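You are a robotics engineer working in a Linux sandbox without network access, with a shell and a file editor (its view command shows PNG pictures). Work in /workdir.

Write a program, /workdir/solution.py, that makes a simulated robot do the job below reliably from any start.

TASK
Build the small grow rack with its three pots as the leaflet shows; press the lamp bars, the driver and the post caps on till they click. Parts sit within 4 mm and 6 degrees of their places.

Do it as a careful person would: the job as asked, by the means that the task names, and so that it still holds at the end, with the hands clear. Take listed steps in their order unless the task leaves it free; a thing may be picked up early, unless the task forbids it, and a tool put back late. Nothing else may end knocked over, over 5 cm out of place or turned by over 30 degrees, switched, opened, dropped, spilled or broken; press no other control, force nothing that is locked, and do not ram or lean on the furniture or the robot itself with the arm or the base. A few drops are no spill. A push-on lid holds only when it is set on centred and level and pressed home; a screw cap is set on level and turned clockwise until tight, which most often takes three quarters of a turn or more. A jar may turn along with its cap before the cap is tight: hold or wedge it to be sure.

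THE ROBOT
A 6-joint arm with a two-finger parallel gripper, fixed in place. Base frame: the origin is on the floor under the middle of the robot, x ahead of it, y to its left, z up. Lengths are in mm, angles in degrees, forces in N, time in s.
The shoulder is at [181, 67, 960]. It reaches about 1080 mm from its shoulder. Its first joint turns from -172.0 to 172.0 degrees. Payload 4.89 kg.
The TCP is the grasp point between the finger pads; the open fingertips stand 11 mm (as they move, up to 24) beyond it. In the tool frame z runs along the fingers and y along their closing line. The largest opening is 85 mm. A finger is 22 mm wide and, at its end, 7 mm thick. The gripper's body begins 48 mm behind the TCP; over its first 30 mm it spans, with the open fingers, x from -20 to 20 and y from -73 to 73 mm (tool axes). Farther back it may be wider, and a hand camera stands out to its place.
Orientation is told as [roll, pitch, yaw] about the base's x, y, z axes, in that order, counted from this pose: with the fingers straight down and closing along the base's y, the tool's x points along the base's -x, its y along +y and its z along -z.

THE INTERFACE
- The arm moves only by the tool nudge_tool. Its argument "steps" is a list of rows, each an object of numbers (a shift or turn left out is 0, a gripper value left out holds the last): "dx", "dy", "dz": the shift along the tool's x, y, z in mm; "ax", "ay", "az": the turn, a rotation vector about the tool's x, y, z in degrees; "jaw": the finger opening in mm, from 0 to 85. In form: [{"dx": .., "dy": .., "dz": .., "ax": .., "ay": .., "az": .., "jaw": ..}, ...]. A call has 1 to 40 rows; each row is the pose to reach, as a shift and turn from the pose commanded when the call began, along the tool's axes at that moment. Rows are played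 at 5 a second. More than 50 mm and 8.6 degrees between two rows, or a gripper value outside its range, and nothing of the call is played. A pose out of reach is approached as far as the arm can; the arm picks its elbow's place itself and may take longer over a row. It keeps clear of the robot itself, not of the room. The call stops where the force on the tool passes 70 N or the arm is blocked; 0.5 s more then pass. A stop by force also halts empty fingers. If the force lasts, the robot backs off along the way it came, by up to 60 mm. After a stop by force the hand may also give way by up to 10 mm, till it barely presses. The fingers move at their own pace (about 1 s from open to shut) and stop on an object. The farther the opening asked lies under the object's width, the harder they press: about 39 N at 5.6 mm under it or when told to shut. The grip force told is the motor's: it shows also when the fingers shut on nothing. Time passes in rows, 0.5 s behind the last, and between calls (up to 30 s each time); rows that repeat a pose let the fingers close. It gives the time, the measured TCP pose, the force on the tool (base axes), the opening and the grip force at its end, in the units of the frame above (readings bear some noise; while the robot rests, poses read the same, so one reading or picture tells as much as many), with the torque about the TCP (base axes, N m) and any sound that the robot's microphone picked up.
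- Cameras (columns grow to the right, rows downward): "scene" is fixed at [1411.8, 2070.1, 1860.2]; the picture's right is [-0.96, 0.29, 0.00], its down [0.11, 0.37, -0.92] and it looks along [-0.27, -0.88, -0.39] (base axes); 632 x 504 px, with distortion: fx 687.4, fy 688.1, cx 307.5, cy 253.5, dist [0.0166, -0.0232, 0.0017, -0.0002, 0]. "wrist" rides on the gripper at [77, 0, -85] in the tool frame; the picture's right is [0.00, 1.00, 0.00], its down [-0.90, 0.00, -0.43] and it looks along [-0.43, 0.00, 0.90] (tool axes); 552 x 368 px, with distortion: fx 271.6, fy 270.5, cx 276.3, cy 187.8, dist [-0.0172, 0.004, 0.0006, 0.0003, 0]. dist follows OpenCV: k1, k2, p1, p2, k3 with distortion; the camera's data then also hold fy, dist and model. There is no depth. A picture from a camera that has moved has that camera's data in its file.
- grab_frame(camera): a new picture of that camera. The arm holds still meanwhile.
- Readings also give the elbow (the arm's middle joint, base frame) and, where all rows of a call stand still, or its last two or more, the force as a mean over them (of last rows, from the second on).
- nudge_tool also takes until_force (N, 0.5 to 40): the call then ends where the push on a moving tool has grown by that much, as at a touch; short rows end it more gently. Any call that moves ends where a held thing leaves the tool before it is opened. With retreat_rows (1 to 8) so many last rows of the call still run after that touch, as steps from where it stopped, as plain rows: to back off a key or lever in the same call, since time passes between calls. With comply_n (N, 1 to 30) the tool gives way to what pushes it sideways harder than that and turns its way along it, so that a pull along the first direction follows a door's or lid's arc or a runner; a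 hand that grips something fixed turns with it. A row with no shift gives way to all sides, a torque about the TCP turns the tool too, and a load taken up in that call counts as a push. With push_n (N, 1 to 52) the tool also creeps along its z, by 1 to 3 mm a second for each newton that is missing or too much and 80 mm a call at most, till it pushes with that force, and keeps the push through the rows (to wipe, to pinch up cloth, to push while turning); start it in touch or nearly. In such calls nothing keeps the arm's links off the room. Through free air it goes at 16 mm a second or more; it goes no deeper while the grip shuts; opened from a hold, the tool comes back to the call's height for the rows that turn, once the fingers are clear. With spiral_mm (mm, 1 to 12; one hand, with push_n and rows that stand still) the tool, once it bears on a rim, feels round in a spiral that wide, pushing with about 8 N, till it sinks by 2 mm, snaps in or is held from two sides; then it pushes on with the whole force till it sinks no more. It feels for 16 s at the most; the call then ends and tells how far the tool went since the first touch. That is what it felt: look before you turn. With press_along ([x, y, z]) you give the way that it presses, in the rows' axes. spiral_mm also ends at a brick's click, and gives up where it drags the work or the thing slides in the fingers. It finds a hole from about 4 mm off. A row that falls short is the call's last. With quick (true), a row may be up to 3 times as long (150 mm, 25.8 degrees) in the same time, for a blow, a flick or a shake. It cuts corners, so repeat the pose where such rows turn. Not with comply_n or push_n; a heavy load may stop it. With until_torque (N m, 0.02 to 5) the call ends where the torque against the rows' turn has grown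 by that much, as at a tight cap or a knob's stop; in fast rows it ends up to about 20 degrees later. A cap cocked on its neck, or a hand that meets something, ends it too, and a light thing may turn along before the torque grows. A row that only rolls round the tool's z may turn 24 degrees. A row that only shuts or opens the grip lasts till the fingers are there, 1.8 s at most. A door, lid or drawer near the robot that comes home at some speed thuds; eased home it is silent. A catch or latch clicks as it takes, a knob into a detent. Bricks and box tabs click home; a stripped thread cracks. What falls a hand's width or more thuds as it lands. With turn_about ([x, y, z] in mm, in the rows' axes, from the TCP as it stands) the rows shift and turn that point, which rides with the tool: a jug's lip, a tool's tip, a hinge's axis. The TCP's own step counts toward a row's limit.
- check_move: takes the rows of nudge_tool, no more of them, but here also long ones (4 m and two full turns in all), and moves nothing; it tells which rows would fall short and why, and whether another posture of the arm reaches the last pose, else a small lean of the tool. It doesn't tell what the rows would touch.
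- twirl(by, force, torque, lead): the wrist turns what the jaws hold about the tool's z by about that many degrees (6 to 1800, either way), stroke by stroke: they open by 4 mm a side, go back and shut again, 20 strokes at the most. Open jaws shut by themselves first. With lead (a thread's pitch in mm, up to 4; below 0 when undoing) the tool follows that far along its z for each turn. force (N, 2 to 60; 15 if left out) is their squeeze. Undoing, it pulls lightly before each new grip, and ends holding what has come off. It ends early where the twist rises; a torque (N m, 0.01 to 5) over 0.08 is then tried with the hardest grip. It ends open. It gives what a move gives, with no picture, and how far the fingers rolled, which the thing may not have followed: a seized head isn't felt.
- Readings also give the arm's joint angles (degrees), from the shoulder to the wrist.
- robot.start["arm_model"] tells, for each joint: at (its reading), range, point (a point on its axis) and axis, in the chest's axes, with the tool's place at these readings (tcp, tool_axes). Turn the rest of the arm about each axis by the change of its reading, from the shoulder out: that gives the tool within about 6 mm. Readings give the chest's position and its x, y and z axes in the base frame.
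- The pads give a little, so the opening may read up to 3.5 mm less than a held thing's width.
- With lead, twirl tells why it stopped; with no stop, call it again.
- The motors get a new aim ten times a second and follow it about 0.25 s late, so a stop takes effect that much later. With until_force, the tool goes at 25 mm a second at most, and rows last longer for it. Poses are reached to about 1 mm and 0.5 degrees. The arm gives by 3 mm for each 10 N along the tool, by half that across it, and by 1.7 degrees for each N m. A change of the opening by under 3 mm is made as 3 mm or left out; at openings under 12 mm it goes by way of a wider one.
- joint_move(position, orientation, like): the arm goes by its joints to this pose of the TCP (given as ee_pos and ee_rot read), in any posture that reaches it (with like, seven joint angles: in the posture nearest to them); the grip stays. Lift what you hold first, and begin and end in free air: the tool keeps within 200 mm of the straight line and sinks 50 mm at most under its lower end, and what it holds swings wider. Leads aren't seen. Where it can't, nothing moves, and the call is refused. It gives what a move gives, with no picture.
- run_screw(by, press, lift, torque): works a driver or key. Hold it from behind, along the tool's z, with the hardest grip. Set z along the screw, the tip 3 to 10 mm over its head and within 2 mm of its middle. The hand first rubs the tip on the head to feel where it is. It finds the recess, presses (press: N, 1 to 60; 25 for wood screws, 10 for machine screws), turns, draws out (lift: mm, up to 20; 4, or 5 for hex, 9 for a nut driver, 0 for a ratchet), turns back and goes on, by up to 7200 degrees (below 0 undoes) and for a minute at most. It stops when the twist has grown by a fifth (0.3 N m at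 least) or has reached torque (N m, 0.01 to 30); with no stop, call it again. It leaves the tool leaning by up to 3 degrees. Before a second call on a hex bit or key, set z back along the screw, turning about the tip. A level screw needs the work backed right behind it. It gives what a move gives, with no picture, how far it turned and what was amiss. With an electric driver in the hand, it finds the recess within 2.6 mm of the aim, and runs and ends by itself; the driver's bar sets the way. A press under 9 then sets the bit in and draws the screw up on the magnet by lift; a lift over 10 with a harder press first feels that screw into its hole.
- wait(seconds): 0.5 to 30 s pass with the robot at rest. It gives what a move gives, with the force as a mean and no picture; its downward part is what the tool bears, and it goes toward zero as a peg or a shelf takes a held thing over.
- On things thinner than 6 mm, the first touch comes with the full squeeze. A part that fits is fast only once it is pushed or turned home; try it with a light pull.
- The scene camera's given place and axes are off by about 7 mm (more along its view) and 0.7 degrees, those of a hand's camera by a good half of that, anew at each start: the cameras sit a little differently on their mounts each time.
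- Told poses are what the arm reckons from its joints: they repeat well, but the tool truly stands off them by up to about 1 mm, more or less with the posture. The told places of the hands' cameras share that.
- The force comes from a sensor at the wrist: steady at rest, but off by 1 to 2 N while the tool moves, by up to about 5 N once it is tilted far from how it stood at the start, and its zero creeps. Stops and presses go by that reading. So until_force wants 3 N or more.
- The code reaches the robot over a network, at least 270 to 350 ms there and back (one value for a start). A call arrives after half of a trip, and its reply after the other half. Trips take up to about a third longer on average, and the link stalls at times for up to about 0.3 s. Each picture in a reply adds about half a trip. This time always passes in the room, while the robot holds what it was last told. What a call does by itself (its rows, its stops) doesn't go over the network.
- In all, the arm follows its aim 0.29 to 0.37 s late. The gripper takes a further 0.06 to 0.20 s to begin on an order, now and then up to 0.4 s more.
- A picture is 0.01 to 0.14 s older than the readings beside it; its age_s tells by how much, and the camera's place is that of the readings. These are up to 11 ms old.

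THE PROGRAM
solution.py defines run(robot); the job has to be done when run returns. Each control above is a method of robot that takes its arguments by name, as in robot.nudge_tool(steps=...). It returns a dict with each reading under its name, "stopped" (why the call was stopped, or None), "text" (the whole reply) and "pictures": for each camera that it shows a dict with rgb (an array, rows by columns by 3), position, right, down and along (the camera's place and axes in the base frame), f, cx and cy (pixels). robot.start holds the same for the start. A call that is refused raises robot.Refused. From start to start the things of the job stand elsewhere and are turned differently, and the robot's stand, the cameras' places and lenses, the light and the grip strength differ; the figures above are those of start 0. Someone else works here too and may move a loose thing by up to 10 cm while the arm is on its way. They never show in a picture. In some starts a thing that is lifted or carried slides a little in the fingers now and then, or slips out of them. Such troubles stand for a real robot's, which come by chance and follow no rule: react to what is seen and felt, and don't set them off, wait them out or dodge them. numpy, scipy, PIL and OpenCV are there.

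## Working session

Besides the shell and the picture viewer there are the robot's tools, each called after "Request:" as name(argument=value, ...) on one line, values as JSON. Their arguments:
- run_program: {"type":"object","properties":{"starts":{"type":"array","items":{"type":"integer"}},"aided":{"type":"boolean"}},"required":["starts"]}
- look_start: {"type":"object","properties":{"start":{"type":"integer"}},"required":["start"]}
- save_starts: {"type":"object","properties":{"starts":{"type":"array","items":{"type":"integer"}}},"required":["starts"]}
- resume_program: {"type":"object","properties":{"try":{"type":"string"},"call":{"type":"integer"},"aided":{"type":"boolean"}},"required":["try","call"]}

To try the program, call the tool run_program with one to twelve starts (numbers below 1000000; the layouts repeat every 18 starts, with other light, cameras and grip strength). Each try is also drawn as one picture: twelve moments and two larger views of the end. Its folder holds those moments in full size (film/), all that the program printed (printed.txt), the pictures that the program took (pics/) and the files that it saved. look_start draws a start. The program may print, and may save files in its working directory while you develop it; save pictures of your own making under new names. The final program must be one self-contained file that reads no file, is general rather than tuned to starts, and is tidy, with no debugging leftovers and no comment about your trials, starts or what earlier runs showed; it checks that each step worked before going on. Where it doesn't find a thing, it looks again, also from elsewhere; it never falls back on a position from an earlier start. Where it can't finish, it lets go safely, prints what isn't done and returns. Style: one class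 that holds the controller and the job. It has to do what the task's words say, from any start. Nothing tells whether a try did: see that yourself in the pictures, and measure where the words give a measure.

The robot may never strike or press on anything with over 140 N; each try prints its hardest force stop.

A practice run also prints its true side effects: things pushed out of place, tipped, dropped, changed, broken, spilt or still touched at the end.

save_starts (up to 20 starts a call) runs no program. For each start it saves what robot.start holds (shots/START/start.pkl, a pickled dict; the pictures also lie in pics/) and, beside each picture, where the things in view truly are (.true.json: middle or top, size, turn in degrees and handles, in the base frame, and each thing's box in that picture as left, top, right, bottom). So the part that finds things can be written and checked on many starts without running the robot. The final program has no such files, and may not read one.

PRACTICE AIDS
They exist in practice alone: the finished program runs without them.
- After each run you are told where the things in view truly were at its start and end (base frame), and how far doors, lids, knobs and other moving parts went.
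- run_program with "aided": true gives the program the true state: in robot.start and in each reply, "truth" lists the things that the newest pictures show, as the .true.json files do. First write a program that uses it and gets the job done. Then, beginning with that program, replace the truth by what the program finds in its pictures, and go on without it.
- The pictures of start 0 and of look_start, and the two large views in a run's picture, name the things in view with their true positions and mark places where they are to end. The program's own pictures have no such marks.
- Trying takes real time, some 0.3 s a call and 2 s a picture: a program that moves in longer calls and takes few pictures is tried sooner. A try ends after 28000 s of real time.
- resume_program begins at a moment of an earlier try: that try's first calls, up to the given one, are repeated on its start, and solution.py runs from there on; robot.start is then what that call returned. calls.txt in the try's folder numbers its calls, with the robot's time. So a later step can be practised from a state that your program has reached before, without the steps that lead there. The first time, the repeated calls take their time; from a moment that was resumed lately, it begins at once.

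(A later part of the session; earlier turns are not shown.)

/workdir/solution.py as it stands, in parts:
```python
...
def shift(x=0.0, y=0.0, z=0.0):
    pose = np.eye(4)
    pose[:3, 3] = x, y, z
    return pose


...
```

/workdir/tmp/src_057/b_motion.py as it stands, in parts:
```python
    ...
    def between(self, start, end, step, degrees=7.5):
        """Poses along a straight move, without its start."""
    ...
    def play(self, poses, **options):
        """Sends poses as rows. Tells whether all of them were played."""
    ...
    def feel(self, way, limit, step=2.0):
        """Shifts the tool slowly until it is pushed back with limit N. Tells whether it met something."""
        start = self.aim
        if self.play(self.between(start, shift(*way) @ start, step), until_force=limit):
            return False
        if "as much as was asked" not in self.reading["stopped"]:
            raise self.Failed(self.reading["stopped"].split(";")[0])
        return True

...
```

```bash
cd /workdir; cat src/e_find.py
```

```text
    # ---------------------------------------------------------------- finding the parts

    def mosaic(self, views, images, z, cell):
        """Images laid onto the bench's plan at height z, each spot taken from the cameras most nearly over it."""
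        x, y = np.meshgrid(np.arange(*PLAN[:2], cell), np.arange(*PLAN[2:], cell))
        total, weights = 0.0, 1e-12
        for view, image in zip(views, images):
            laid, valid = self.from_above(view, image, PLAN, z, cell)
            weight = valid / (1 + ((x - view.pose[0, 3]) ** 2 + (y - view.pose[1, 3]) ** 2) / 100 ** 2) ** 4
            total, weights = total + np.atleast_3d(laid) * weight[..., None], weights + weight[..., None]
        return (total / weights).astype(np.float32)

    def spot_long(self, views, shape, cell=2.0):
        """Rough poses of a long part, from how its plan matches the edges that are seen from above."""
        z, by_colour = shape.plan[0, 2], shape.plan_colour
        plan = self.mosaic(views, [self.colour(v, by_colour) if by_colour else v.rgb for v in views], z - 2, cell)
        slopes = np.atleast_3d(cv2.Sobel(plan, -1, 1, 0) + 1j * cv2.Sobel(plan, -1, 0, 1)) / 8
        field = slopes[..., 0] if by_colour else (slopes ** 2).sum(2)
        field = gaussian_filter(field / (abs(field) + (0.15 if by_colour else 60)), 1.0)
        spectrum = fft2(field.astype(np.complex64), (384, 768))
        best, yaws = np.zeros(field.shape), np.zeros(field.shape)
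        for yaw in np.arange(0, 180, 1.5):
            points, along = apply(turn(Z, yaw), shape.plan[:, :3]), apply(turn(Z, yaw), shape.plan[:, 3:6])
            template = np.zeros(spectrum.shape, np.complex64)
            columns, rows = np.round(points[:, :2] / cell).astype(int).T
            np.add.at(template, (rows, columns), (1j * along[:, 0] - along[:, 1]) ** (1 if by_colour else 2))
            score = ifft2(spectrum * fft2(template).conj()).real[:len(field), :field.shape[1]] / len(points)
            best, yaws = np.maximum(best, score), np.where(score > best, yaw, yaws)
        rows, columns = np.nonzero((best == maximum_filter(best, 7)) & (best > 0.12))
        poses = []
        for k in np.argsort(-best[rows, columns])[:40]:
            place = shift(PLAN[0] + cell * columns[k], PLAN[2] + cell * rows[k]) @ turn(Z, yaws[rows[k], columns[k]])
            poses += [self.lay(shape, place @ attitude) for attitude in shape.attitudes]
        return poses

    def spot_fallen(self, views, shape, cell=4.0):
        """Rough poses of posts that have fallen: the rods in space on which the new edges of all views agree."""
        levels, total, weights = np.arange(-4, shape.height, cell), 0.0, 1.0
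        for view in views:
            layers = np.array([self.from_above(view, view.news, WATCHED, z, cell) for z in levels])
            total, weights = total + layers[:, 0] * layers[:, 1], weights + layers[:, 1]
        score, corner = (total / weights).T, np.array([*WATCHED[::2], levels[0]])
        obstacles = self.obstacles(extra=[])
        seeds = np.array(np.unravel_index(np.argsort(-score, None)[:9000], score.shape)).T
        seeds = seeds[self.gaps(np.pad(corner + cell * seeds, ((0, 0), (0, 1))), obstacles) > 3][:2000]
        ways = [np.eye(4)] + [turn(Z, yaw) @ turn(Y, tilt) for yaw in range(0, 180, 4) for tilt in range(34, 147, 4)]
        along = np.linspace(-0.48, 0.48, 22)[:, None, None] * shape.height / cell
        scores = np.array([map_coordinates(score, (seeds + along * way[:3, 2]).T, order=0).mean(1) for way in ways])
        poses, middles = [], []
        for k in np.argsort(-scores.max(0)):
            middle, way = corner + cell * seeds[k], scores[:, k].argmax()
            if scores[way, k] > 0.45 and all(np.linalg.norm(middle - other) > 10 for other in middles):
                middles.append(middle)
                if way or self.clearance(np.array([[*middle[:2], 12, 6]]), obstacles) > 0:
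                    poses.append(shift(*middle) @ ways[way] @ shift(*-shape.middle) if way else shift(*middle[:2]))
        return poses

    def spot_small(self, views, shape):
        """Rough poses of a small part, from the patches of its colour."""
        found = []
        for view in views:
            for (place, level), group in product(self.patches(view, shape), shape.attitudes):
                poses = [shift(z=level) @ self.lay(shape, shift(*place) @ attitude) for attitude in group]
                found.append(max((self.slide(view, shape, pose) for pose in poses), key=itemgetter(0)))
        return [pose for score, pose in sorted(found, key=itemgetter(0), reverse=True) if score > 0.15]

    def patches(self, view, shape):
        """Where the patches of a small part's colour and size may lie, each with the height of what is under it."""
        fit, obstacles = self.colour(view, shape.colour) * view.free, self.obstacles(self.loose(), [])
        mask = cv2.morphologyEx((fit > 0.5).astype(np.uint8), cv2.MORPH_CLOSE, np.ones((5, 5), np.uint8))
        _, _, stats, middles = cv2.connectedComponentsWithStats(mask)
        for pixels, middle in zip(stats[1:, cv2.CC_STAT_AREA], middles[1:]):
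            for level in self.levels(view, middle, obstacles) if self.landings else [0]:
                place = self.drop(view, middle, level + shape.height / 2)
                area = pixels * (np.linalg.norm(place - view.pose[:3, 3]) / view.lens[0, 0]) ** 2
                if shape.area[0] < area < shape.area[1] and self.on_bench(place):
                    yield place, level

    def levels(self, view, pixel, obstacles):
        """The heights that a fallen thing seen at a pixel may lie on: the ground's, and the rack's behind it."""
        ray = self.drop(view, pixel, np.arange(200, 20, -2)[:, None])
        hits = (self.gaps(np.pad(ray, ((0, 0), (0, 1))), obstacles) < 1) & (abs(ray[:, :2]) < (150, 77)).all(1)
        return [0, *ray[hits][:1, 2]]

    def slide(self, view, shape, pose):
        """Shifts a pose level to where its silhouette matches the shape's colour best. Gives the match too."""
        middle = apply(pose, shape.middle)
        mask = self.paint(view, pose, shape.solids).astype(np.float32)
        left, top, width, height = cv2.boundingRect(mask.astype(np.uint8))
        if width == 0:
            return 0.0, pose
        pad, reach = 8, max(width, height) // 2
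        mask = np.pad(mask[top:top + height, left:left + width], pad)
        kernel = mask - cv2.GaussianBlur(mask, (0, 0), 2.5)
        image = np.pad(self.colour(view, shape.colour), pad + reach)
        scores = cv2.matchTemplate(image[top:top + len(mask) + 2 * reach, left:left + mask.shape[1] + 2 * reach],
                                   kernel, cv2.TM_CCORR) / np.sum(kernel * mask)
        _, score, _, at = cv2.minMaxLoc(scores)
        return score, shift(*(self.drop(view, self.project(view, middle) + at - reach, middle[2]) - middle)) @ pose

    @staticmethod
    def on_bench(place):
        return BENCH[0] < place[0] < BENCH[1] and BENCH[2] - 5 < place[1] < BENCH[3]

    @staticmethod
    def ground(points):
        """The height of the bench, the mat or the bars' rests under some points."""
        x, y = points[..., 0], points[..., 1]
        on_mat = (MAT[0] < x) & (x < MAT[1]) & (MAT[2] < y) & (y < MAT[3])
        return np.where(on_mat, np.where((abs(abs(x) - 70) < 6) & (abs(y + 157) < 42), 7.0, 0.0), BENCH_LEVEL)

    def set_down(self, shape, pose):
        """A pose moved up or down until the part just bears on what is under it."""
        points = apply(pose, shape.hull)
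        return shift(z=np.max(self.ground(points) - points[:, 2])) @ pose

    def lay(self, shape, frame):
        """The pose of a part that bears on the ground, turned like a frame and with its middle over it."""
        return self.set_down(shape, frame @ shift(*-shape.middle))

    def seeing(self, views, points, most=3):
        """The views that show most of some points, the nearest first."""
        views = [view for view in views if self.sample(view.free, self.project(view, [points])).mean() > 0.5]
        return sorted(views, key=lambda view: np.linalg.norm(view.pose[:3, 3] - points.mean(0)))[:most]

    def vacant(self, shape, pose, without=()):
        """Whether a part could lie there: on the bench, and neither in nor right under anything else.

        A thin post may graze things; a bar must stand clear of the leaflet, whose white edge looks like one.
        """
        if shape is SHAPES["bar"] and self.clearance(carry(pose, shape.skin), stack(self.background)) < 5:
            return False
        core, obstacles = apply(pose, shape.core), self.obstacles(without, [])
        gaps = np.sort(self.gaps(np.pad(core, ((0, 0), (0, 1))), obstacles))
        return (self.on_bench(apply(pose, shape.middle)) and gaps[3 * (shape is SHAPES["post"])] > 2
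                and self.hidden(core, core + 20 * Z, obstacles).mean() < 0.7)

    def candidates(self, views, shape, most, hints, near=None):
        """Poses in which the views show a kind of part and how well they fit, the best first.

        hints are poses in which such a part has been before. If near is given, only poses near that point count.
        """
        revisited = [view for view in views if view.news is not None]
        if revisited and shape is SHAPES["post"]:
            rough = self.spot_fallen(revisited, shape)
            hints, rough = hints + rough[:1], rough[1:]
        else:
            rough = (self.spot_small if shape.area else self.spot_long)(views, shape)
        fits = []
        for k, pose in enumerate(hints + [pose for pose in rough if self.vacant(shape, pose)]):
            middle = apply(pose, shape.middle)
            known = any(np.linalg.norm(apply(other, shape.hull) - apply(pose, shape.hull), axis=1).max() < 2
                        for other, _ in fits)
            if len(fits) < most + len(hints) and not known and (near is None or np.linalg.norm(middle - near) < 25):
                fits.append(self.weigh(self.seeing(views, apply(pose, shape.core)), shape, pose, k < len(hints)))
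        dbg('candidates', *[x for f in sorted(fits, key=lambda item: -item[1])[:most // 6 + 2] for x in f])
        return sorted(fits, key=itemgetter(1), reverse=True)

    def weigh(self, views, shape, pose, known):
        """A rough pose fitted to some views, and how well it fits. It is known if such a part has been there."""
        if shape is not SHAPES["post"]:
            tilt, fits = 2 if shape.size > 40 else 8, []
            grounded = pose[2, 3] - self.set_down(shape, pose)[2, 3] < 15
            for spread in ((6, 6, 3, tilt, tilt, 6), (6, 6, 0.3, 0.2, 0.2, 6)):
                fitted, met = self.fit(views, shape, pose, spread, (7, 4, 3, 3))
                fits.append((fitted, met - self.afloat(shape, fitted) * grounded))
            if max(met for _, met in fits) < 0.7 and self.strictness < 1:
                fits += self.leanings(views, shape, pose)
            return max(fits, key=itemgetter(1))
        if not self.stands(shape, pose):
            fitted, met = self.fit(views, shape, pose, (4, 4, 4, 3, 3, 3), (6, 4, 3))
            return fitted, met + (0.04 if known else -0.06)
        if np.linalg.norm(HOLDER + SOCKETS - pose[:2, 3], axis=1).min() > 3:
            return self.fit(views, shape, pose, (3, 3, 0.01, 0.01, 0.01, 0.01), (5, 4, 3))
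        return pose, ramp(self.fit(views, shape, pose, (0.01,) * 6, (3,))[1], 0.25, 0.65)

    def leanings(self, views, shape, pose):
        """Fits near a rough pose for a part that has come to lie on or against something, at any angle."""
        middle, tilt = shift(*apply(pose, shape.middle)), min(40.0, 2400 / shape.size)
        obstacles, fits = self.obstacles(extra=[]), []
        for yaw in heading(pose[:3, 0]) + np.arange(0, 360, 45 if shape.area else 90):
            guess = middle @ shift(z=8) @ turn(apply(turn(Z, yaw), X), tilt) @ inverse(middle) @ pose
            fitted, met = self.fit(views, shape, guess, (12, 12, 12, 25, 25, 25), (20, 12, 8, 5, 3, 3))
            if -6 < self.clearance(carry(fitted, shape.skin), obstacles) < 4:
                fits.append((fitted, met - 0.15))
        return fits

    @staticmethod
    def rolled(shape, pose, degrees):
        return pose @ shift(*shape.middle) @ turn(X, degrees) @ shift(*-shape.middle)

    def afloat(self, shape, pose):
        """How much it speaks against a pose that the part wouldn't bear on the ground in it."""
        return 0.2 * ramp(abs(self.set_down(shape, pose)[2, 3] - pose[2, 3]), 1, 4.5)

    def detect(self, views, name, hints, strictness=1.0):
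        """Adds the parts of a kind that the views show and that aren't known yet."""
        shape, built = SHAPES[name], [part for part in self.parts if part.built_in and part.name != name]
        for pose, met in self.candidates(views, shape, 12 * self.lacking(name), hints) if self.lacking(name) else ():
            letdowns = sum(other is shape and np.linalg.norm(apply(pose, shape.middle) - place) < 20
                           for other, place in self.phantoms)
            if (self.lacking(name) and met > shape.sure * self.strictness * (strictness + 0.25 * letdowns)
                    and self.vacant(shape, pose, built if pose[2, 3] > 15 else ())):
                self.add_part(name, pose)

    def add_part(self, name, pose, built_in=False):
        self.parts.append(SimpleNamespace(name=name, shape=SHAPES[name], pose=pose, grip=None, built_in=built_in))
        return self.parts[-1]

    def loose(self, name=None):
        return [part for part in self.parts if not part.built_in and name in (None, part.name)]

    def lacking(self, name):
        return PARTS[name] - sum(part.name == name for part in self.parts)

    def forget(self, *parts):
        self.parts = [part for part in self.parts if not any(part is other for other in parts)]

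    def survey(self):
        """Looks over the bench unless it is charted, and again from other sides while a part is missing."""
        if not self.uncharted:
            return
        views = self.look([((x, -90, 0), 360, 90, 18) for x in (420, 210, 0, -210, -420)] + [HOLDER_LOOK])
        self.background = self.map_background(views)
        hints = [("post", shift(x, y)) for x, y in HOLDER] + [(part.name, part.pose) for part in self.loose()]
        hints += self.landings
        self.forget(*self.loose())
        if self.lacking("post"):
            views += [view for earlier in self.reference for view in self.revisit(earlier)]
        for looks, strictness in zip(((), *FURTHER_LOOKS), (1.2, 1.1, 1.0)):
            if any(self.lacking(name) for name in PARTS):
                views += [view for x, y, azimuth in looks for view in self.look_at((x, y, 0), 320, azimuth, 25)]
                for name in PARTS:
                    self.detect(views, name, [pose for other, pose in hints if other == name], strictness)
        self.uncharted = []
        dbg('parts', *[x for part in self.parts for x in (part.name, part.pose)])

    def revisit(self, earlier):
        """A list of one picture from where an earlier one was taken, with its new edges marked, or an empty list."""
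        def edges(view):
            shades = np.log(view.rgb + 25)
            return np.linalg.norm(np.dstack([cv2.Sobel(shades, -1, 1, 0), cv2.Sobel(shades, -1, 0, 1)]), axis=2)

        route = self.find_route(earlier.tool)
        if route is None:
            return []
        self.move(*route)
        view = self.snap()
        pixels = self.project(earlier, self.drop(view, np.dstack(np.meshgrid(*map(np.arange, view.size))), 10))
        growth = edges(view) - 1.2 * self.sample(cv2.dilate(edges(earlier), np.ones((3, 3), np.uint8)), pixels)
        view.news = cv2.morphologyEx(ramp(growth, 0.2, 0.6), cv2.MORPH_CLOSE, np.ones((5, 5), np.uint8))
        return [view]

    def map_background(self, views):
        """Blocks for the leaflet and the cloth, from where broad white begins behind the mat."""
        cell = 4
        white = self.mosaic(views, [self.colour(view, "white") for view in views], BENCH_LEVEL, cell)[..., 0] > 0.6
        white[:(MAT[3] + 8 - PLAN[2]) // cell] = False
        white = cv2.morphologyEx(white.astype(np.uint8), cv2.MORPH_CLOSE, np.ones((3, 3), np.uint8))
        white = cv2.morphologyEx(white, cv2.MORPH_OPEN, np.ones((5, 9), np.uint8))
        blocks = [block(*BENCH[:2], 250, 440, 0, 330)]
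        for column in range(0, white.shape[1], 10):
            rows = np.nonzero(white[:, column:column + 10].any(1))[0]
            if len(rows):
                x, y = PLAN[0] + column * cell, PLAN[2] + rows[0] * cell
                blocks += [block(x, x + 10 * cell, y + back, 440, BENCH_LEVEL, top)
                           for back, top in ((0, 35), (18, 110), (58, 330))]
        return blocks
```

```bash
cd /workdir; python3 - <<'E'
p='src/b_motion.py'
s=open(p).read()
old='''        """Shifts the tool slowly until it is pushed back with limit N. Tells whether it met something."""
        start = self.aim
        if self.play(self.between(start, shift(*way) @ start, step), until_force=limit):
            return False
'''
new='''        """Shifts the tool slowly until it is pushed back with limit N, and eases off. Tells whether it was."""
        start = self.aim
        if self.play(self.between(start, shift(*way) @ start, step), until_force=limit):
            held_back = (self.tool - self.aim)[:3, 3]
            if np.linalg.norm(held_back) > 3:
                self.play([shift(*held_back) @ self.aim])
            return False
'''
assert old in s
open(p,'w').write(s.replace(old,new))
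E
dev/build.sh final; awk 'length>120' solution.py; wc -l solution.py; cp solution.py final_059.py; cat src/c_vision.py src/d_setup.py
```

```text
1781 solution.py
    # ---------------------------------------------------------------- pictures

    @staticmethod
    def camera_pose(picture):
        pose = shift(*picture["position"])
        pose[:3, :3] = Rotation.from_matrix(np.c_[picture["right"], picture["down"], picture["along"]]).as_matrix()
        return pose

    def snap(self):
        reply = self.call(self.robot.grab_frame, camera="wrist")
        return self.make_view(reply["pictures"]["wrist"], self.reading["width"])

    def make_view(self, picture, opening):
        """An undistorted wrist picture with its camera and a mask of what the fingers leave free."""
        lens = np.array([[picture["f"], 0, picture["cx"]], [0, picture.get("fy", picture["f"]), picture["cy"]],
                         [0, 0, 1]])
        size = picture["rgb"].shape[1::-1]
        maps = cv2.initUndistortRectifyMap(lens, np.array(picture.get("dist", [0] * 5), float), None, lens, size,
                                           cv2.CV_32FC1)
        rgb = cv2.remap(picture["rgb"].astype(np.float32), *maps, cv2.INTER_CUBIC, borderMode=cv2.BORDER_REPLICATE)
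        view = SimpleNamespace(raw=cv2.GaussianBlur(rgb, (0, 0), 0.6), lens=lens, size=size,
                               told=self.camera_pose(picture), opening=opening, news=None)
        self.develop(view)
        return view

    def develop(self, view):
        """Applies the present white balance and camera calibration to a view."""
        view.pose = self.world @ view.told @ self.mount_error
        view.tool = self.world @ view.told @ inverse(self.mount)
        view.rgb = np.clip(view.raw * self.gain, 0, 255 * self.gain.min()).astype(np.float32)
        view.hsv = cv2.cvtColor(view.rgb, cv2.COLOR_RGB2HSV)
        view.hsv[..., 0] = (view.hsv[..., 0] + 20) % 360 - 20
        view.colours = {}
        fingers = self.paint(view, view.tool, finger_solids(view.opening))
        view.free = 1 - cv2.dilate(fingers, np.ones((self.finger_margin,) * 2, np.uint8)).astype(np.float32)

    @staticmethod
    def project(view, points, camera=None):
        local = apply(inverse(view.pose if camera is None else camera), points)
        return (local[..., :2] / np.maximum(local[..., 2:], 5.0)) * view.lens[[0, 1], [0, 1]] + view.lens[:2, 2]

    @staticmethod
    def drop(view, pixels, z):
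        """Where the rays of these pixels meet the level plane at height z."""
        flat = (np.asarray(pixels, float) - view.lens[:2, 2]) / view.lens[[0, 1], [0, 1]]
        rays = np.concatenate([flat, np.ones_like(flat[..., :1])], -1) @ view.pose[:3, :3].T
        return view.pose[:3, 3] + rays * (z - view.pose[2, 3]) / np.minimum(rays[..., 2:], -1e-3)

    @staticmethod
    def sample(image, pixels):
        pixels = np.asarray(pixels, np.float32)
        return cv2.remap(image, pixels[..., 0], pixels[..., 1], cv2.INTER_LINEAR)

    def paint(self, view, pose, solids):
        """The silhouette of convex solids."""
        mask = np.zeros(view.size[::-1], np.uint8)
        for solid in solids:
            pixels = np.clip(self.project(view, apply(pose, solid)), -4000, 4000)
            cv2.fillConvexPoly(mask, cv2.convexHull(np.round(pixels * 8).astype(np.int32)), 1, shift=3)
        return mask

    def colour(self, view, name):
        """How well each pixel fits a colour, from 0 to 1. Chrome is whatever stands out from the ground round it."""
        if name in view.colours:
            return view.colours[name]
        fit = np.ones(view.size[::-1], np.float32)
        if name == "chrome":
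            mat, value = self.colour(view, "mat"), view.hsv[..., 2].clip(0, 255)
            mat_round, value_round = (cv2.medianBlur(image.astype(np.uint8), 45) for image in (255 * mat, value))
            contrast = ramp(abs(np.log((value + 12) / (value_round + 12.0))), 0.2, 0.4)
            contrast = cv2.morphologyEx(contrast.astype(np.float32), cv2.MORPH_CLOSE, np.ones((5, 5), np.uint8))
            fit *= (1 - mat) * np.maximum(mat_round / 255, contrast)
        for channel, limits in zip(cv2.split(view.hsv), COLOURS.get(name, ())):
            if limits:
                fit *= ramp(channel, *limits[:2]) * ramp(channel, *limits[:1:-1])
        return view.colours.setdefault(name, fit)

    # ---------------------------------------------------------------- fitting shapes to pictures

    @staticmethod
    def stands(shape, pose):
        """Whether this is an upright post, which mirrors its surroundings and so has no colour of its own."""
        return shape is SHAPES["post"] and pose[2, 2] > 0.9

    def outline(self, view, pose, shape):
        """Points on a shape's edges in its own frame, their normals in the picture, and their signs.

        The sign 2 marks the silhouette of the shape's colour; its normals point outwards. Of a lying post only a
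        band along its top is seen, as its flanks mirror the ground.
        """
        solids = shape.solids
        if shape.colour == "chrome" and not self.stands(shape, pose):
            solids = [solids[0] * [0.72, 0.72, 1] + 2.2 * pose[2, :3], *solids[1:]]
        pixels = [self.project(view, apply(pose, solid)).astype(np.float32) for solid in solids]
        hulls = [cv2.convexHull(p, returnPoints=False)[:, 0] for p in pixels]
        rows = []
        for i, (solid, p, a) in enumerate(zip(solids, pixels, hulls)):
            b = np.roll(a, -1)
            sides = p[b] - p[a]
            lengths = np.linalg.norm(sides, axis=1) + 1e-6
            ends = np.cumsum(lengths)
            count = int(np.clip(ends[-1] / 4, 6, 120))
            along = (np.arange(count) + 0.5) * ends[-1] / count
            k = np.searchsorted(ends, along)
            rest = ((ends[k] - along) / lengths[k])[:, None]
            points = solid[a[k]] * rest + solid[b[k]] * (1 - rest)
            normals = sides[k, ::-1] * [1, -1] / lengths[k, None]
            outside = self.project(view, apply(pose, points)) + normals
            keep = np.ones(count, bool)
            for j, other in enumerate(pixels):
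                if j != i and (other.min(0) < p.max(0) + 2).all() and (other.max(0) > p.min(0) - 2).all():
                    keep &= [cv2.pointPolygonTest(other[hulls[j]], tuple(q), False) < 0 for q in outside]
            rows.append(np.c_[points, normals, np.full(count, 0 if self.stands(shape, pose) else 2)][keep])
        edges = shape.edges + [rim for normal, rim in shape.lids if pose[2, :3] @ normal > 0.8]
        if edges:
            edges = np.vstack(edges)
            points = edges[:, :3]
            step = self.project(view, apply(pose, points + edges[:, 3:6])) - self.project(view, apply(pose, points))
            normals = step[:, ::-1] * [-1, 1] / (np.linalg.norm(step, axis=1, keepdims=True) + 1e-6)
            rows.append(np.c_[points, normals, edges[:, 6]])
        rows = np.vstack(rows)
        return rows[:, :3], rows[:, 3:5], rows[:, 5]

    def match_edges(self, view, pose, shape, reach, screens, lenient):
        """Seeks each visible edge point along its normal: points, normals, pixels found and weights."""
        points, normals, signs = self.outline(view, pose, shape)
        pixels = self.project(view, apply(pose, points))
        seen = self.sample(view.free, pixels[:, None] + normals[:, None] * [[-2], [2]]).min(1) > 0.9
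        if shape.veil:
            seen &= ~self.hidden(points, apply(inverse(pose), view.pose[:3, 3]), shape.veil)
        if screens:
            seen &= ~self.hidden(apply(pose, points), view.pose[:3, 3], screens)
        points, normals, signs, pixels = points[seen], normals[seen], signs[seen, None], pixels[seen]
        if not seen.any():
            return points, normals, pixels, np.zeros(0)
        steps = np.arange(-reach - 2, reach + 2.1, 0.5)
        lines = pixels[:, None] + normals[:, None] * steps[:, None]
        rgb = self.sample(view.rgb, lines)
        change = rgb[:, 3:-5] - rgb[:, 5:-3]
        slope = np.linalg.norm(change, axis=2)
        fit = self.sample(self.colour(view, shape.colour), lines)
        kind = np.where(signs == 2, np.clip(fit[:, :-8] - fit[:, 8:], 0.45 * lenient, 1), signs * change.sum(2) >= 0)
        peak = np.pad((slope[:, 1:-1] >= slope[:, :-2]) & (slope[:, 1:-1] >= slope[:, 2:]), ((0, 0), (1, 1)))
        strength = kind * peak * ramp(slope, 3, 30) ** 0.5 * (self.sample(view.free, lines)[:, 4:-4] > 0.9)
        best = np.argmax(strength * slope ** 0.3 / (1 + (steps[4:-4] / reach) ** 2), 1).clip(1, slope.shape[1] - 2)
        rows = np.arange(len(best))
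        before, at, after = (slope[rows, best + k] for k in (-1, 0, 1))
        offset = steps[4 + best] + np.clip(0.25 * (after - before) / (2 * at - before - after + 1e-6), -0.5, 0.5)
        return points, normals, pixels + normals * offset[:, None], strength[rows, best]

    def adjust(self, views, shape, model, spread, reaches, screens=None, lenient=False):
        """Fits the numbers of a model to the edges in the views; gives them and the share of edges met.

        model(numbers, view) gives the shape's pose and the camera's; spread is each number's prior deviation.
        screens are obstacles that may hide edges. If lenient, edges of the wrong colour count too.
        """
        spread = np.array(spread, float)
        numbers = np.zeros(len(spread))

        def misses(values, found):
            out = []
            for view, (points, normals, pixels, _) in zip(views, found):
                pose, camera = model(values * spread, view)
                points = apply(pose, points)
                closeness = np.minimum(1.0, np.linalg.norm(points - camera[:3, 3], axis=1) / 180)
                out.append(closeness * np.sum((self.project(view, points, camera) - pixels) * normals, 1))
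            return np.concatenate(out)

        for reach in reaches:
            found = []
            for view in views:
                pose, camera = model(numbers * spread, view)
                found.append(self.match_edges(view, view.pose @ inverse(camera) @ pose, shape, reach, screens, lenient))
            strength = np.concatenate([[]] + [f[3] for f in found])
            if strength.sum() < 3:
                return numbers * spread, 0.0
            miss = misses(numbers, found)
            slopes = np.array([misses(numbers + step, found) - miss for step in np.eye(len(spread)) * 0.01]).T * 100
            change = np.zeros(len(spread))
            for scale in np.geomspace(reach, max(0.5, reach / 5), 6):
                weight = strength / (1 + ((miss + slopes @ change) / scale) ** 2) / max(1.0, scale)
                change = -np.linalg.solve(slopes.T @ (slopes * weight[:, None]) + np.eye(len(spread)),
                                          slopes.T @ (weight * miss) + numbers)
            numbers += change
        met = ramp(strength, 0.1, 0.5) * ramp(abs(miss + slopes @ change), 2.0, 0.7)
        return numbers * spread, met.mean()

    def fit(self, views, shape, pose, spread, reaches=(6, 4, 3, 3), axes=None, lenient=False):
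        """Refines a pose; spread is for the shifts along and the turns about the axes (the world's by default)."""
        pivot = np.eye(4) if axes is None else axes.copy()
        pivot[:3, 3] = apply(pose, shape.middle)
        rest = inverse(pivot) @ pose

        def moved(numbers):
            return pivot @ shift(*numbers[:3]) @ turn(numbers[3:]) @ rest

        itself = [part for part in self.parts if part.shape is shape
                  and np.linalg.norm(apply(part.pose, shape.middle) - pivot[:3, 3]) < 15]
        in_the_open = axes is not None or shape is SHAPES["base"] and len(self.parts) == 1
        screens = None if in_the_open else self.obstacles(itself, [])
        numbers, met = self.adjust(views, shape, lambda n, view: (moved(n), view.pose), spread, reaches, screens,
                                   lenient or shape.colour == "chrome")
        return moved(numbers), met

    # ---------------------------------------------------------------- finding the rack, calibrating the camera

    def view_pose(self, target, distance, azimuth, slant):
        """The tool's pose from which the camera looks at a point, heading azimuth and slant off straight down."""
        own_slant = angle(self.mount[:3, 2], Z)
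        pose = turn(Z, azimuth) @ turn(Y, own_slant - slant) @ DOWN
        return shift(*(target - apply(pose @ self.mount, distance * Z))) @ pose

    def look_at(self, target, distance, azimuth, slant):
        """A list of one picture of a point, as nearly as asked as the arm and the room allow, or an empty list."""
        obstacles, balls = self.obstacles(), np.vstack([hand_balls(self.reading["width"]), hand_balls(85)])
        options = [(abs(a) * (slant + 4) / 1000 + abs(s) / 10 + abs(d) / 40, distance + d, azimuth + a, slant + s)
                   for a in range(-180, 180, 15) for s in (0, -10, 10, 20, 30) for d in (0, 30, 60, 100, 150, -70)]
        poses = (self.view_pose(np.array(target, float), *option) for _, *option in sorted(options) if option[0] > 140)
        poses = (pose for pose in poses if self.posture(pose) is not None and self.room(pose, balls, obstacles) >= 20
                 and self.in_sight(target, (pose @ self.mount)[:3, 3]))
        for pose in islice(poses, 8):
            route = self.find_route(pose)
            if route is not None:
                self.move(*route)
                self.set_jaw(85)
                return [self.snap()]
        return []

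    def look(self, looks):
        """Pictures for some looks, each of point, distance, heading and slant."""
        views = [view for look in looks for view in self.look_at(*look)]
        if not views:
            raise self.Failed("no place to look from")
        return views

    def in_sight(self, target, eye):
        """Whether nothing stands between the camera and the surroundings of a point."""
        points = target + box(-6, 6, -6, 6, 0, 0)[::2] + 20 * (eye - target) / np.linalg.norm(eye - target)
        near = [part for part in self.parts if np.linalg.norm(apply(part.pose, part.shape.middle) - target) < 25]
        return not self.hidden(points, eye, self.obstacles(near, [])).any()

    def balance_colours(self, views):
        """Scales the colours so that the mat has its usual one."""
        pixels = np.concatenate([view.raw[view.free > 0] for view in views])
        hue, saturation, value = cv2.cvtColor(np.maximum(pixels[None], 0), cv2.COLOR_RGB2HSV)[0].T
        on_mat = (abs(hue - 215) < 17) & (abs(saturation - 0.4) < 0.2) & (value > 75)
        if on_mat.sum() > 2000:
            self.gain = MAT_COLOUR / np.median(pixels[on_mat], 0)
        for view in views:
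            self.develop(view)

    def from_above(self, view, image, area, z, cell):
        """An image of a view laid onto the level plane at z, rows along y, and where that is valid."""
        x, y = np.meshgrid(np.arange(area[0], area[1], cell), np.arange(area[2], area[3], cell))
        pixels = self.project(view, np.dstack([x, y, np.full_like(x, z, float)]))
        return self.sample(image, pixels), self.sample(view.free, pixels) > 0.9

    def spot_base(self, views):
        """The rough pose of the base shelf: a white oblong of its size with the mat round it."""
        area, cell = (-1100, 1100, -1100, 1100), 4
        white, mat = (np.max([np.multiply(*self.from_above(view, self.colour(view, name), area,
                                                           USUAL_MAT_HEIGHT + 24, cell)) for view in views], 0)
                      for name in ("white", "mat"))
        white = cv2.morphologyEx((white > 0.5).astype(np.uint8), cv2.MORPH_OPEN,
                                 cv2.getStructuringElement(cv2.MORPH_ELLIPSE, (13, 13)))
        for contour in cv2.findContours(white, cv2.RETR_EXTERNAL, cv2.CHAIN_APPROX_SIMPLE)[0]:
            middle, sides, yaw = cv2.minAreaRect(contour)
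            round_it = cv2.circle(np.zeros_like(white), tuple(map(int, middle)), 190 // cell, 1, 10)
            if (abs(np.sort(sides) * cell / [118, 245] - 1).max() < 0.25 and mat[round_it > 0].mean() > 0.3
                    and cv2.contourArea(contour) > 0.75 * np.prod(sides)):
                pose = (shift(*(np.array(middle) * cell + area[::2]), USUAL_MAT_HEIGHT)
                        @ turn(Z, yaw + 90 * (sides[1] > sides[0])))
                return pose if pose[:2, 1] @ pose[:2, 3] > 0 else pose @ turn(Z, 180)
        return None

    def find_base(self):
        """Looks about in front of the robot until the base shelf is seen."""
        views, first = [], heading(self.tool[:3, 3])
        for slant, offsets in ((47, (-10, 10, 30)), (55, (50, 20, -10, -40)), (38, (-60, -30, 0, 30, 60, 90))):
            ahead = shift(480, 0, USUAL_MAT_HEIGHT + 295) @ turn(Y, angle(self.mount[:3, 2], Z) - slant) @ DOWN
            for offset in offsets:
                if self.posture(turn(Z, first + offset) @ ahead) is not None:
                    with suppress(self.Failed):
                        self.move(turn(Z, first + offset) @ ahead)
                views.append(self.snap())
            self.balance_colours(views)
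            pose = self.spot_base(views)
            if pose is not None:
                pose, met = self.fit(views, SHAPES["base"], pose, (15, 15, 15, 0.01, 0.01, 4), (14, 10, 6, 4, 3))
                if met > 0.3:
                    return pose
        raise self.Failed("the base shelf is nowhere to be seen")

    def fit_mount(self, views, height_spread):
        """Fits the camera's mount and the base shelf's pose together; the rack's frame follows the latter."""
        def model(numbers, view):
            return shift(*numbers[:3]) @ turn(Z, numbers[3]), view.pose @ shift(*numbers[4:7]) @ turn(numbers[7:])

        spread = 10, 10, height_spread, 3, 5, 5, 5, 0.6, 0.6, 0.6
        for _ in range(4):
            numbers, met = self.adjust(views, SHAPES["base"], model, spread, (12, 8, 5, 3, 3, 2))
            self.world = inverse(shift(*numbers[:3]) @ turn(Z, numbers[3])) @ self.world
            self.mount_error = self.mount_error @ shift(*numbers[4:7]) @ turn(numbers[7:])
            for view in views:
                self.develop(view)
        return met

    def calibrate(self):
        """Sets up the rack's frame and the camera from views all round the base shelf and a touch on it."""
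        self.world, self.mount_error = np.eye(4), np.eye(4)
        self.world = inverse(self.find_base())
        views = self.look((24 * Z, *side) for side in (
            (260, 90, 25), (250, 180, 22), (200, 120, 10), (200, 60, 40), (250, 0, 22), (190, 90, 25)))
        self.fit_mount(views, 10)
        self.set_jaw(0)
        above = self.view_pose(np.zeros(3), 100, 90, angle(self.mount[:3, 2], Z))
        above[:3, 3] = 0, 0, 24 + tip_length(0) + 12
        self.travel(above)
        if not self.feel(-22 * Z, 4, 0.6):
            raise self.Failed("the base shelf isn't where it was seen")
        error = self.tool[2, 3] - tip_length(0) - 24
        self.move(shift(z=60) @ self.aim)
        self.world = shift(z=-error) @ self.world
        self.finger_margin = 7
        for view in views:
            self.develop(view)
        if self.fit_mount(views, 0.1) < 0.8 * self.strictness:
            raise self.Failed("the camera can't be calibrated on the base shelf")
```

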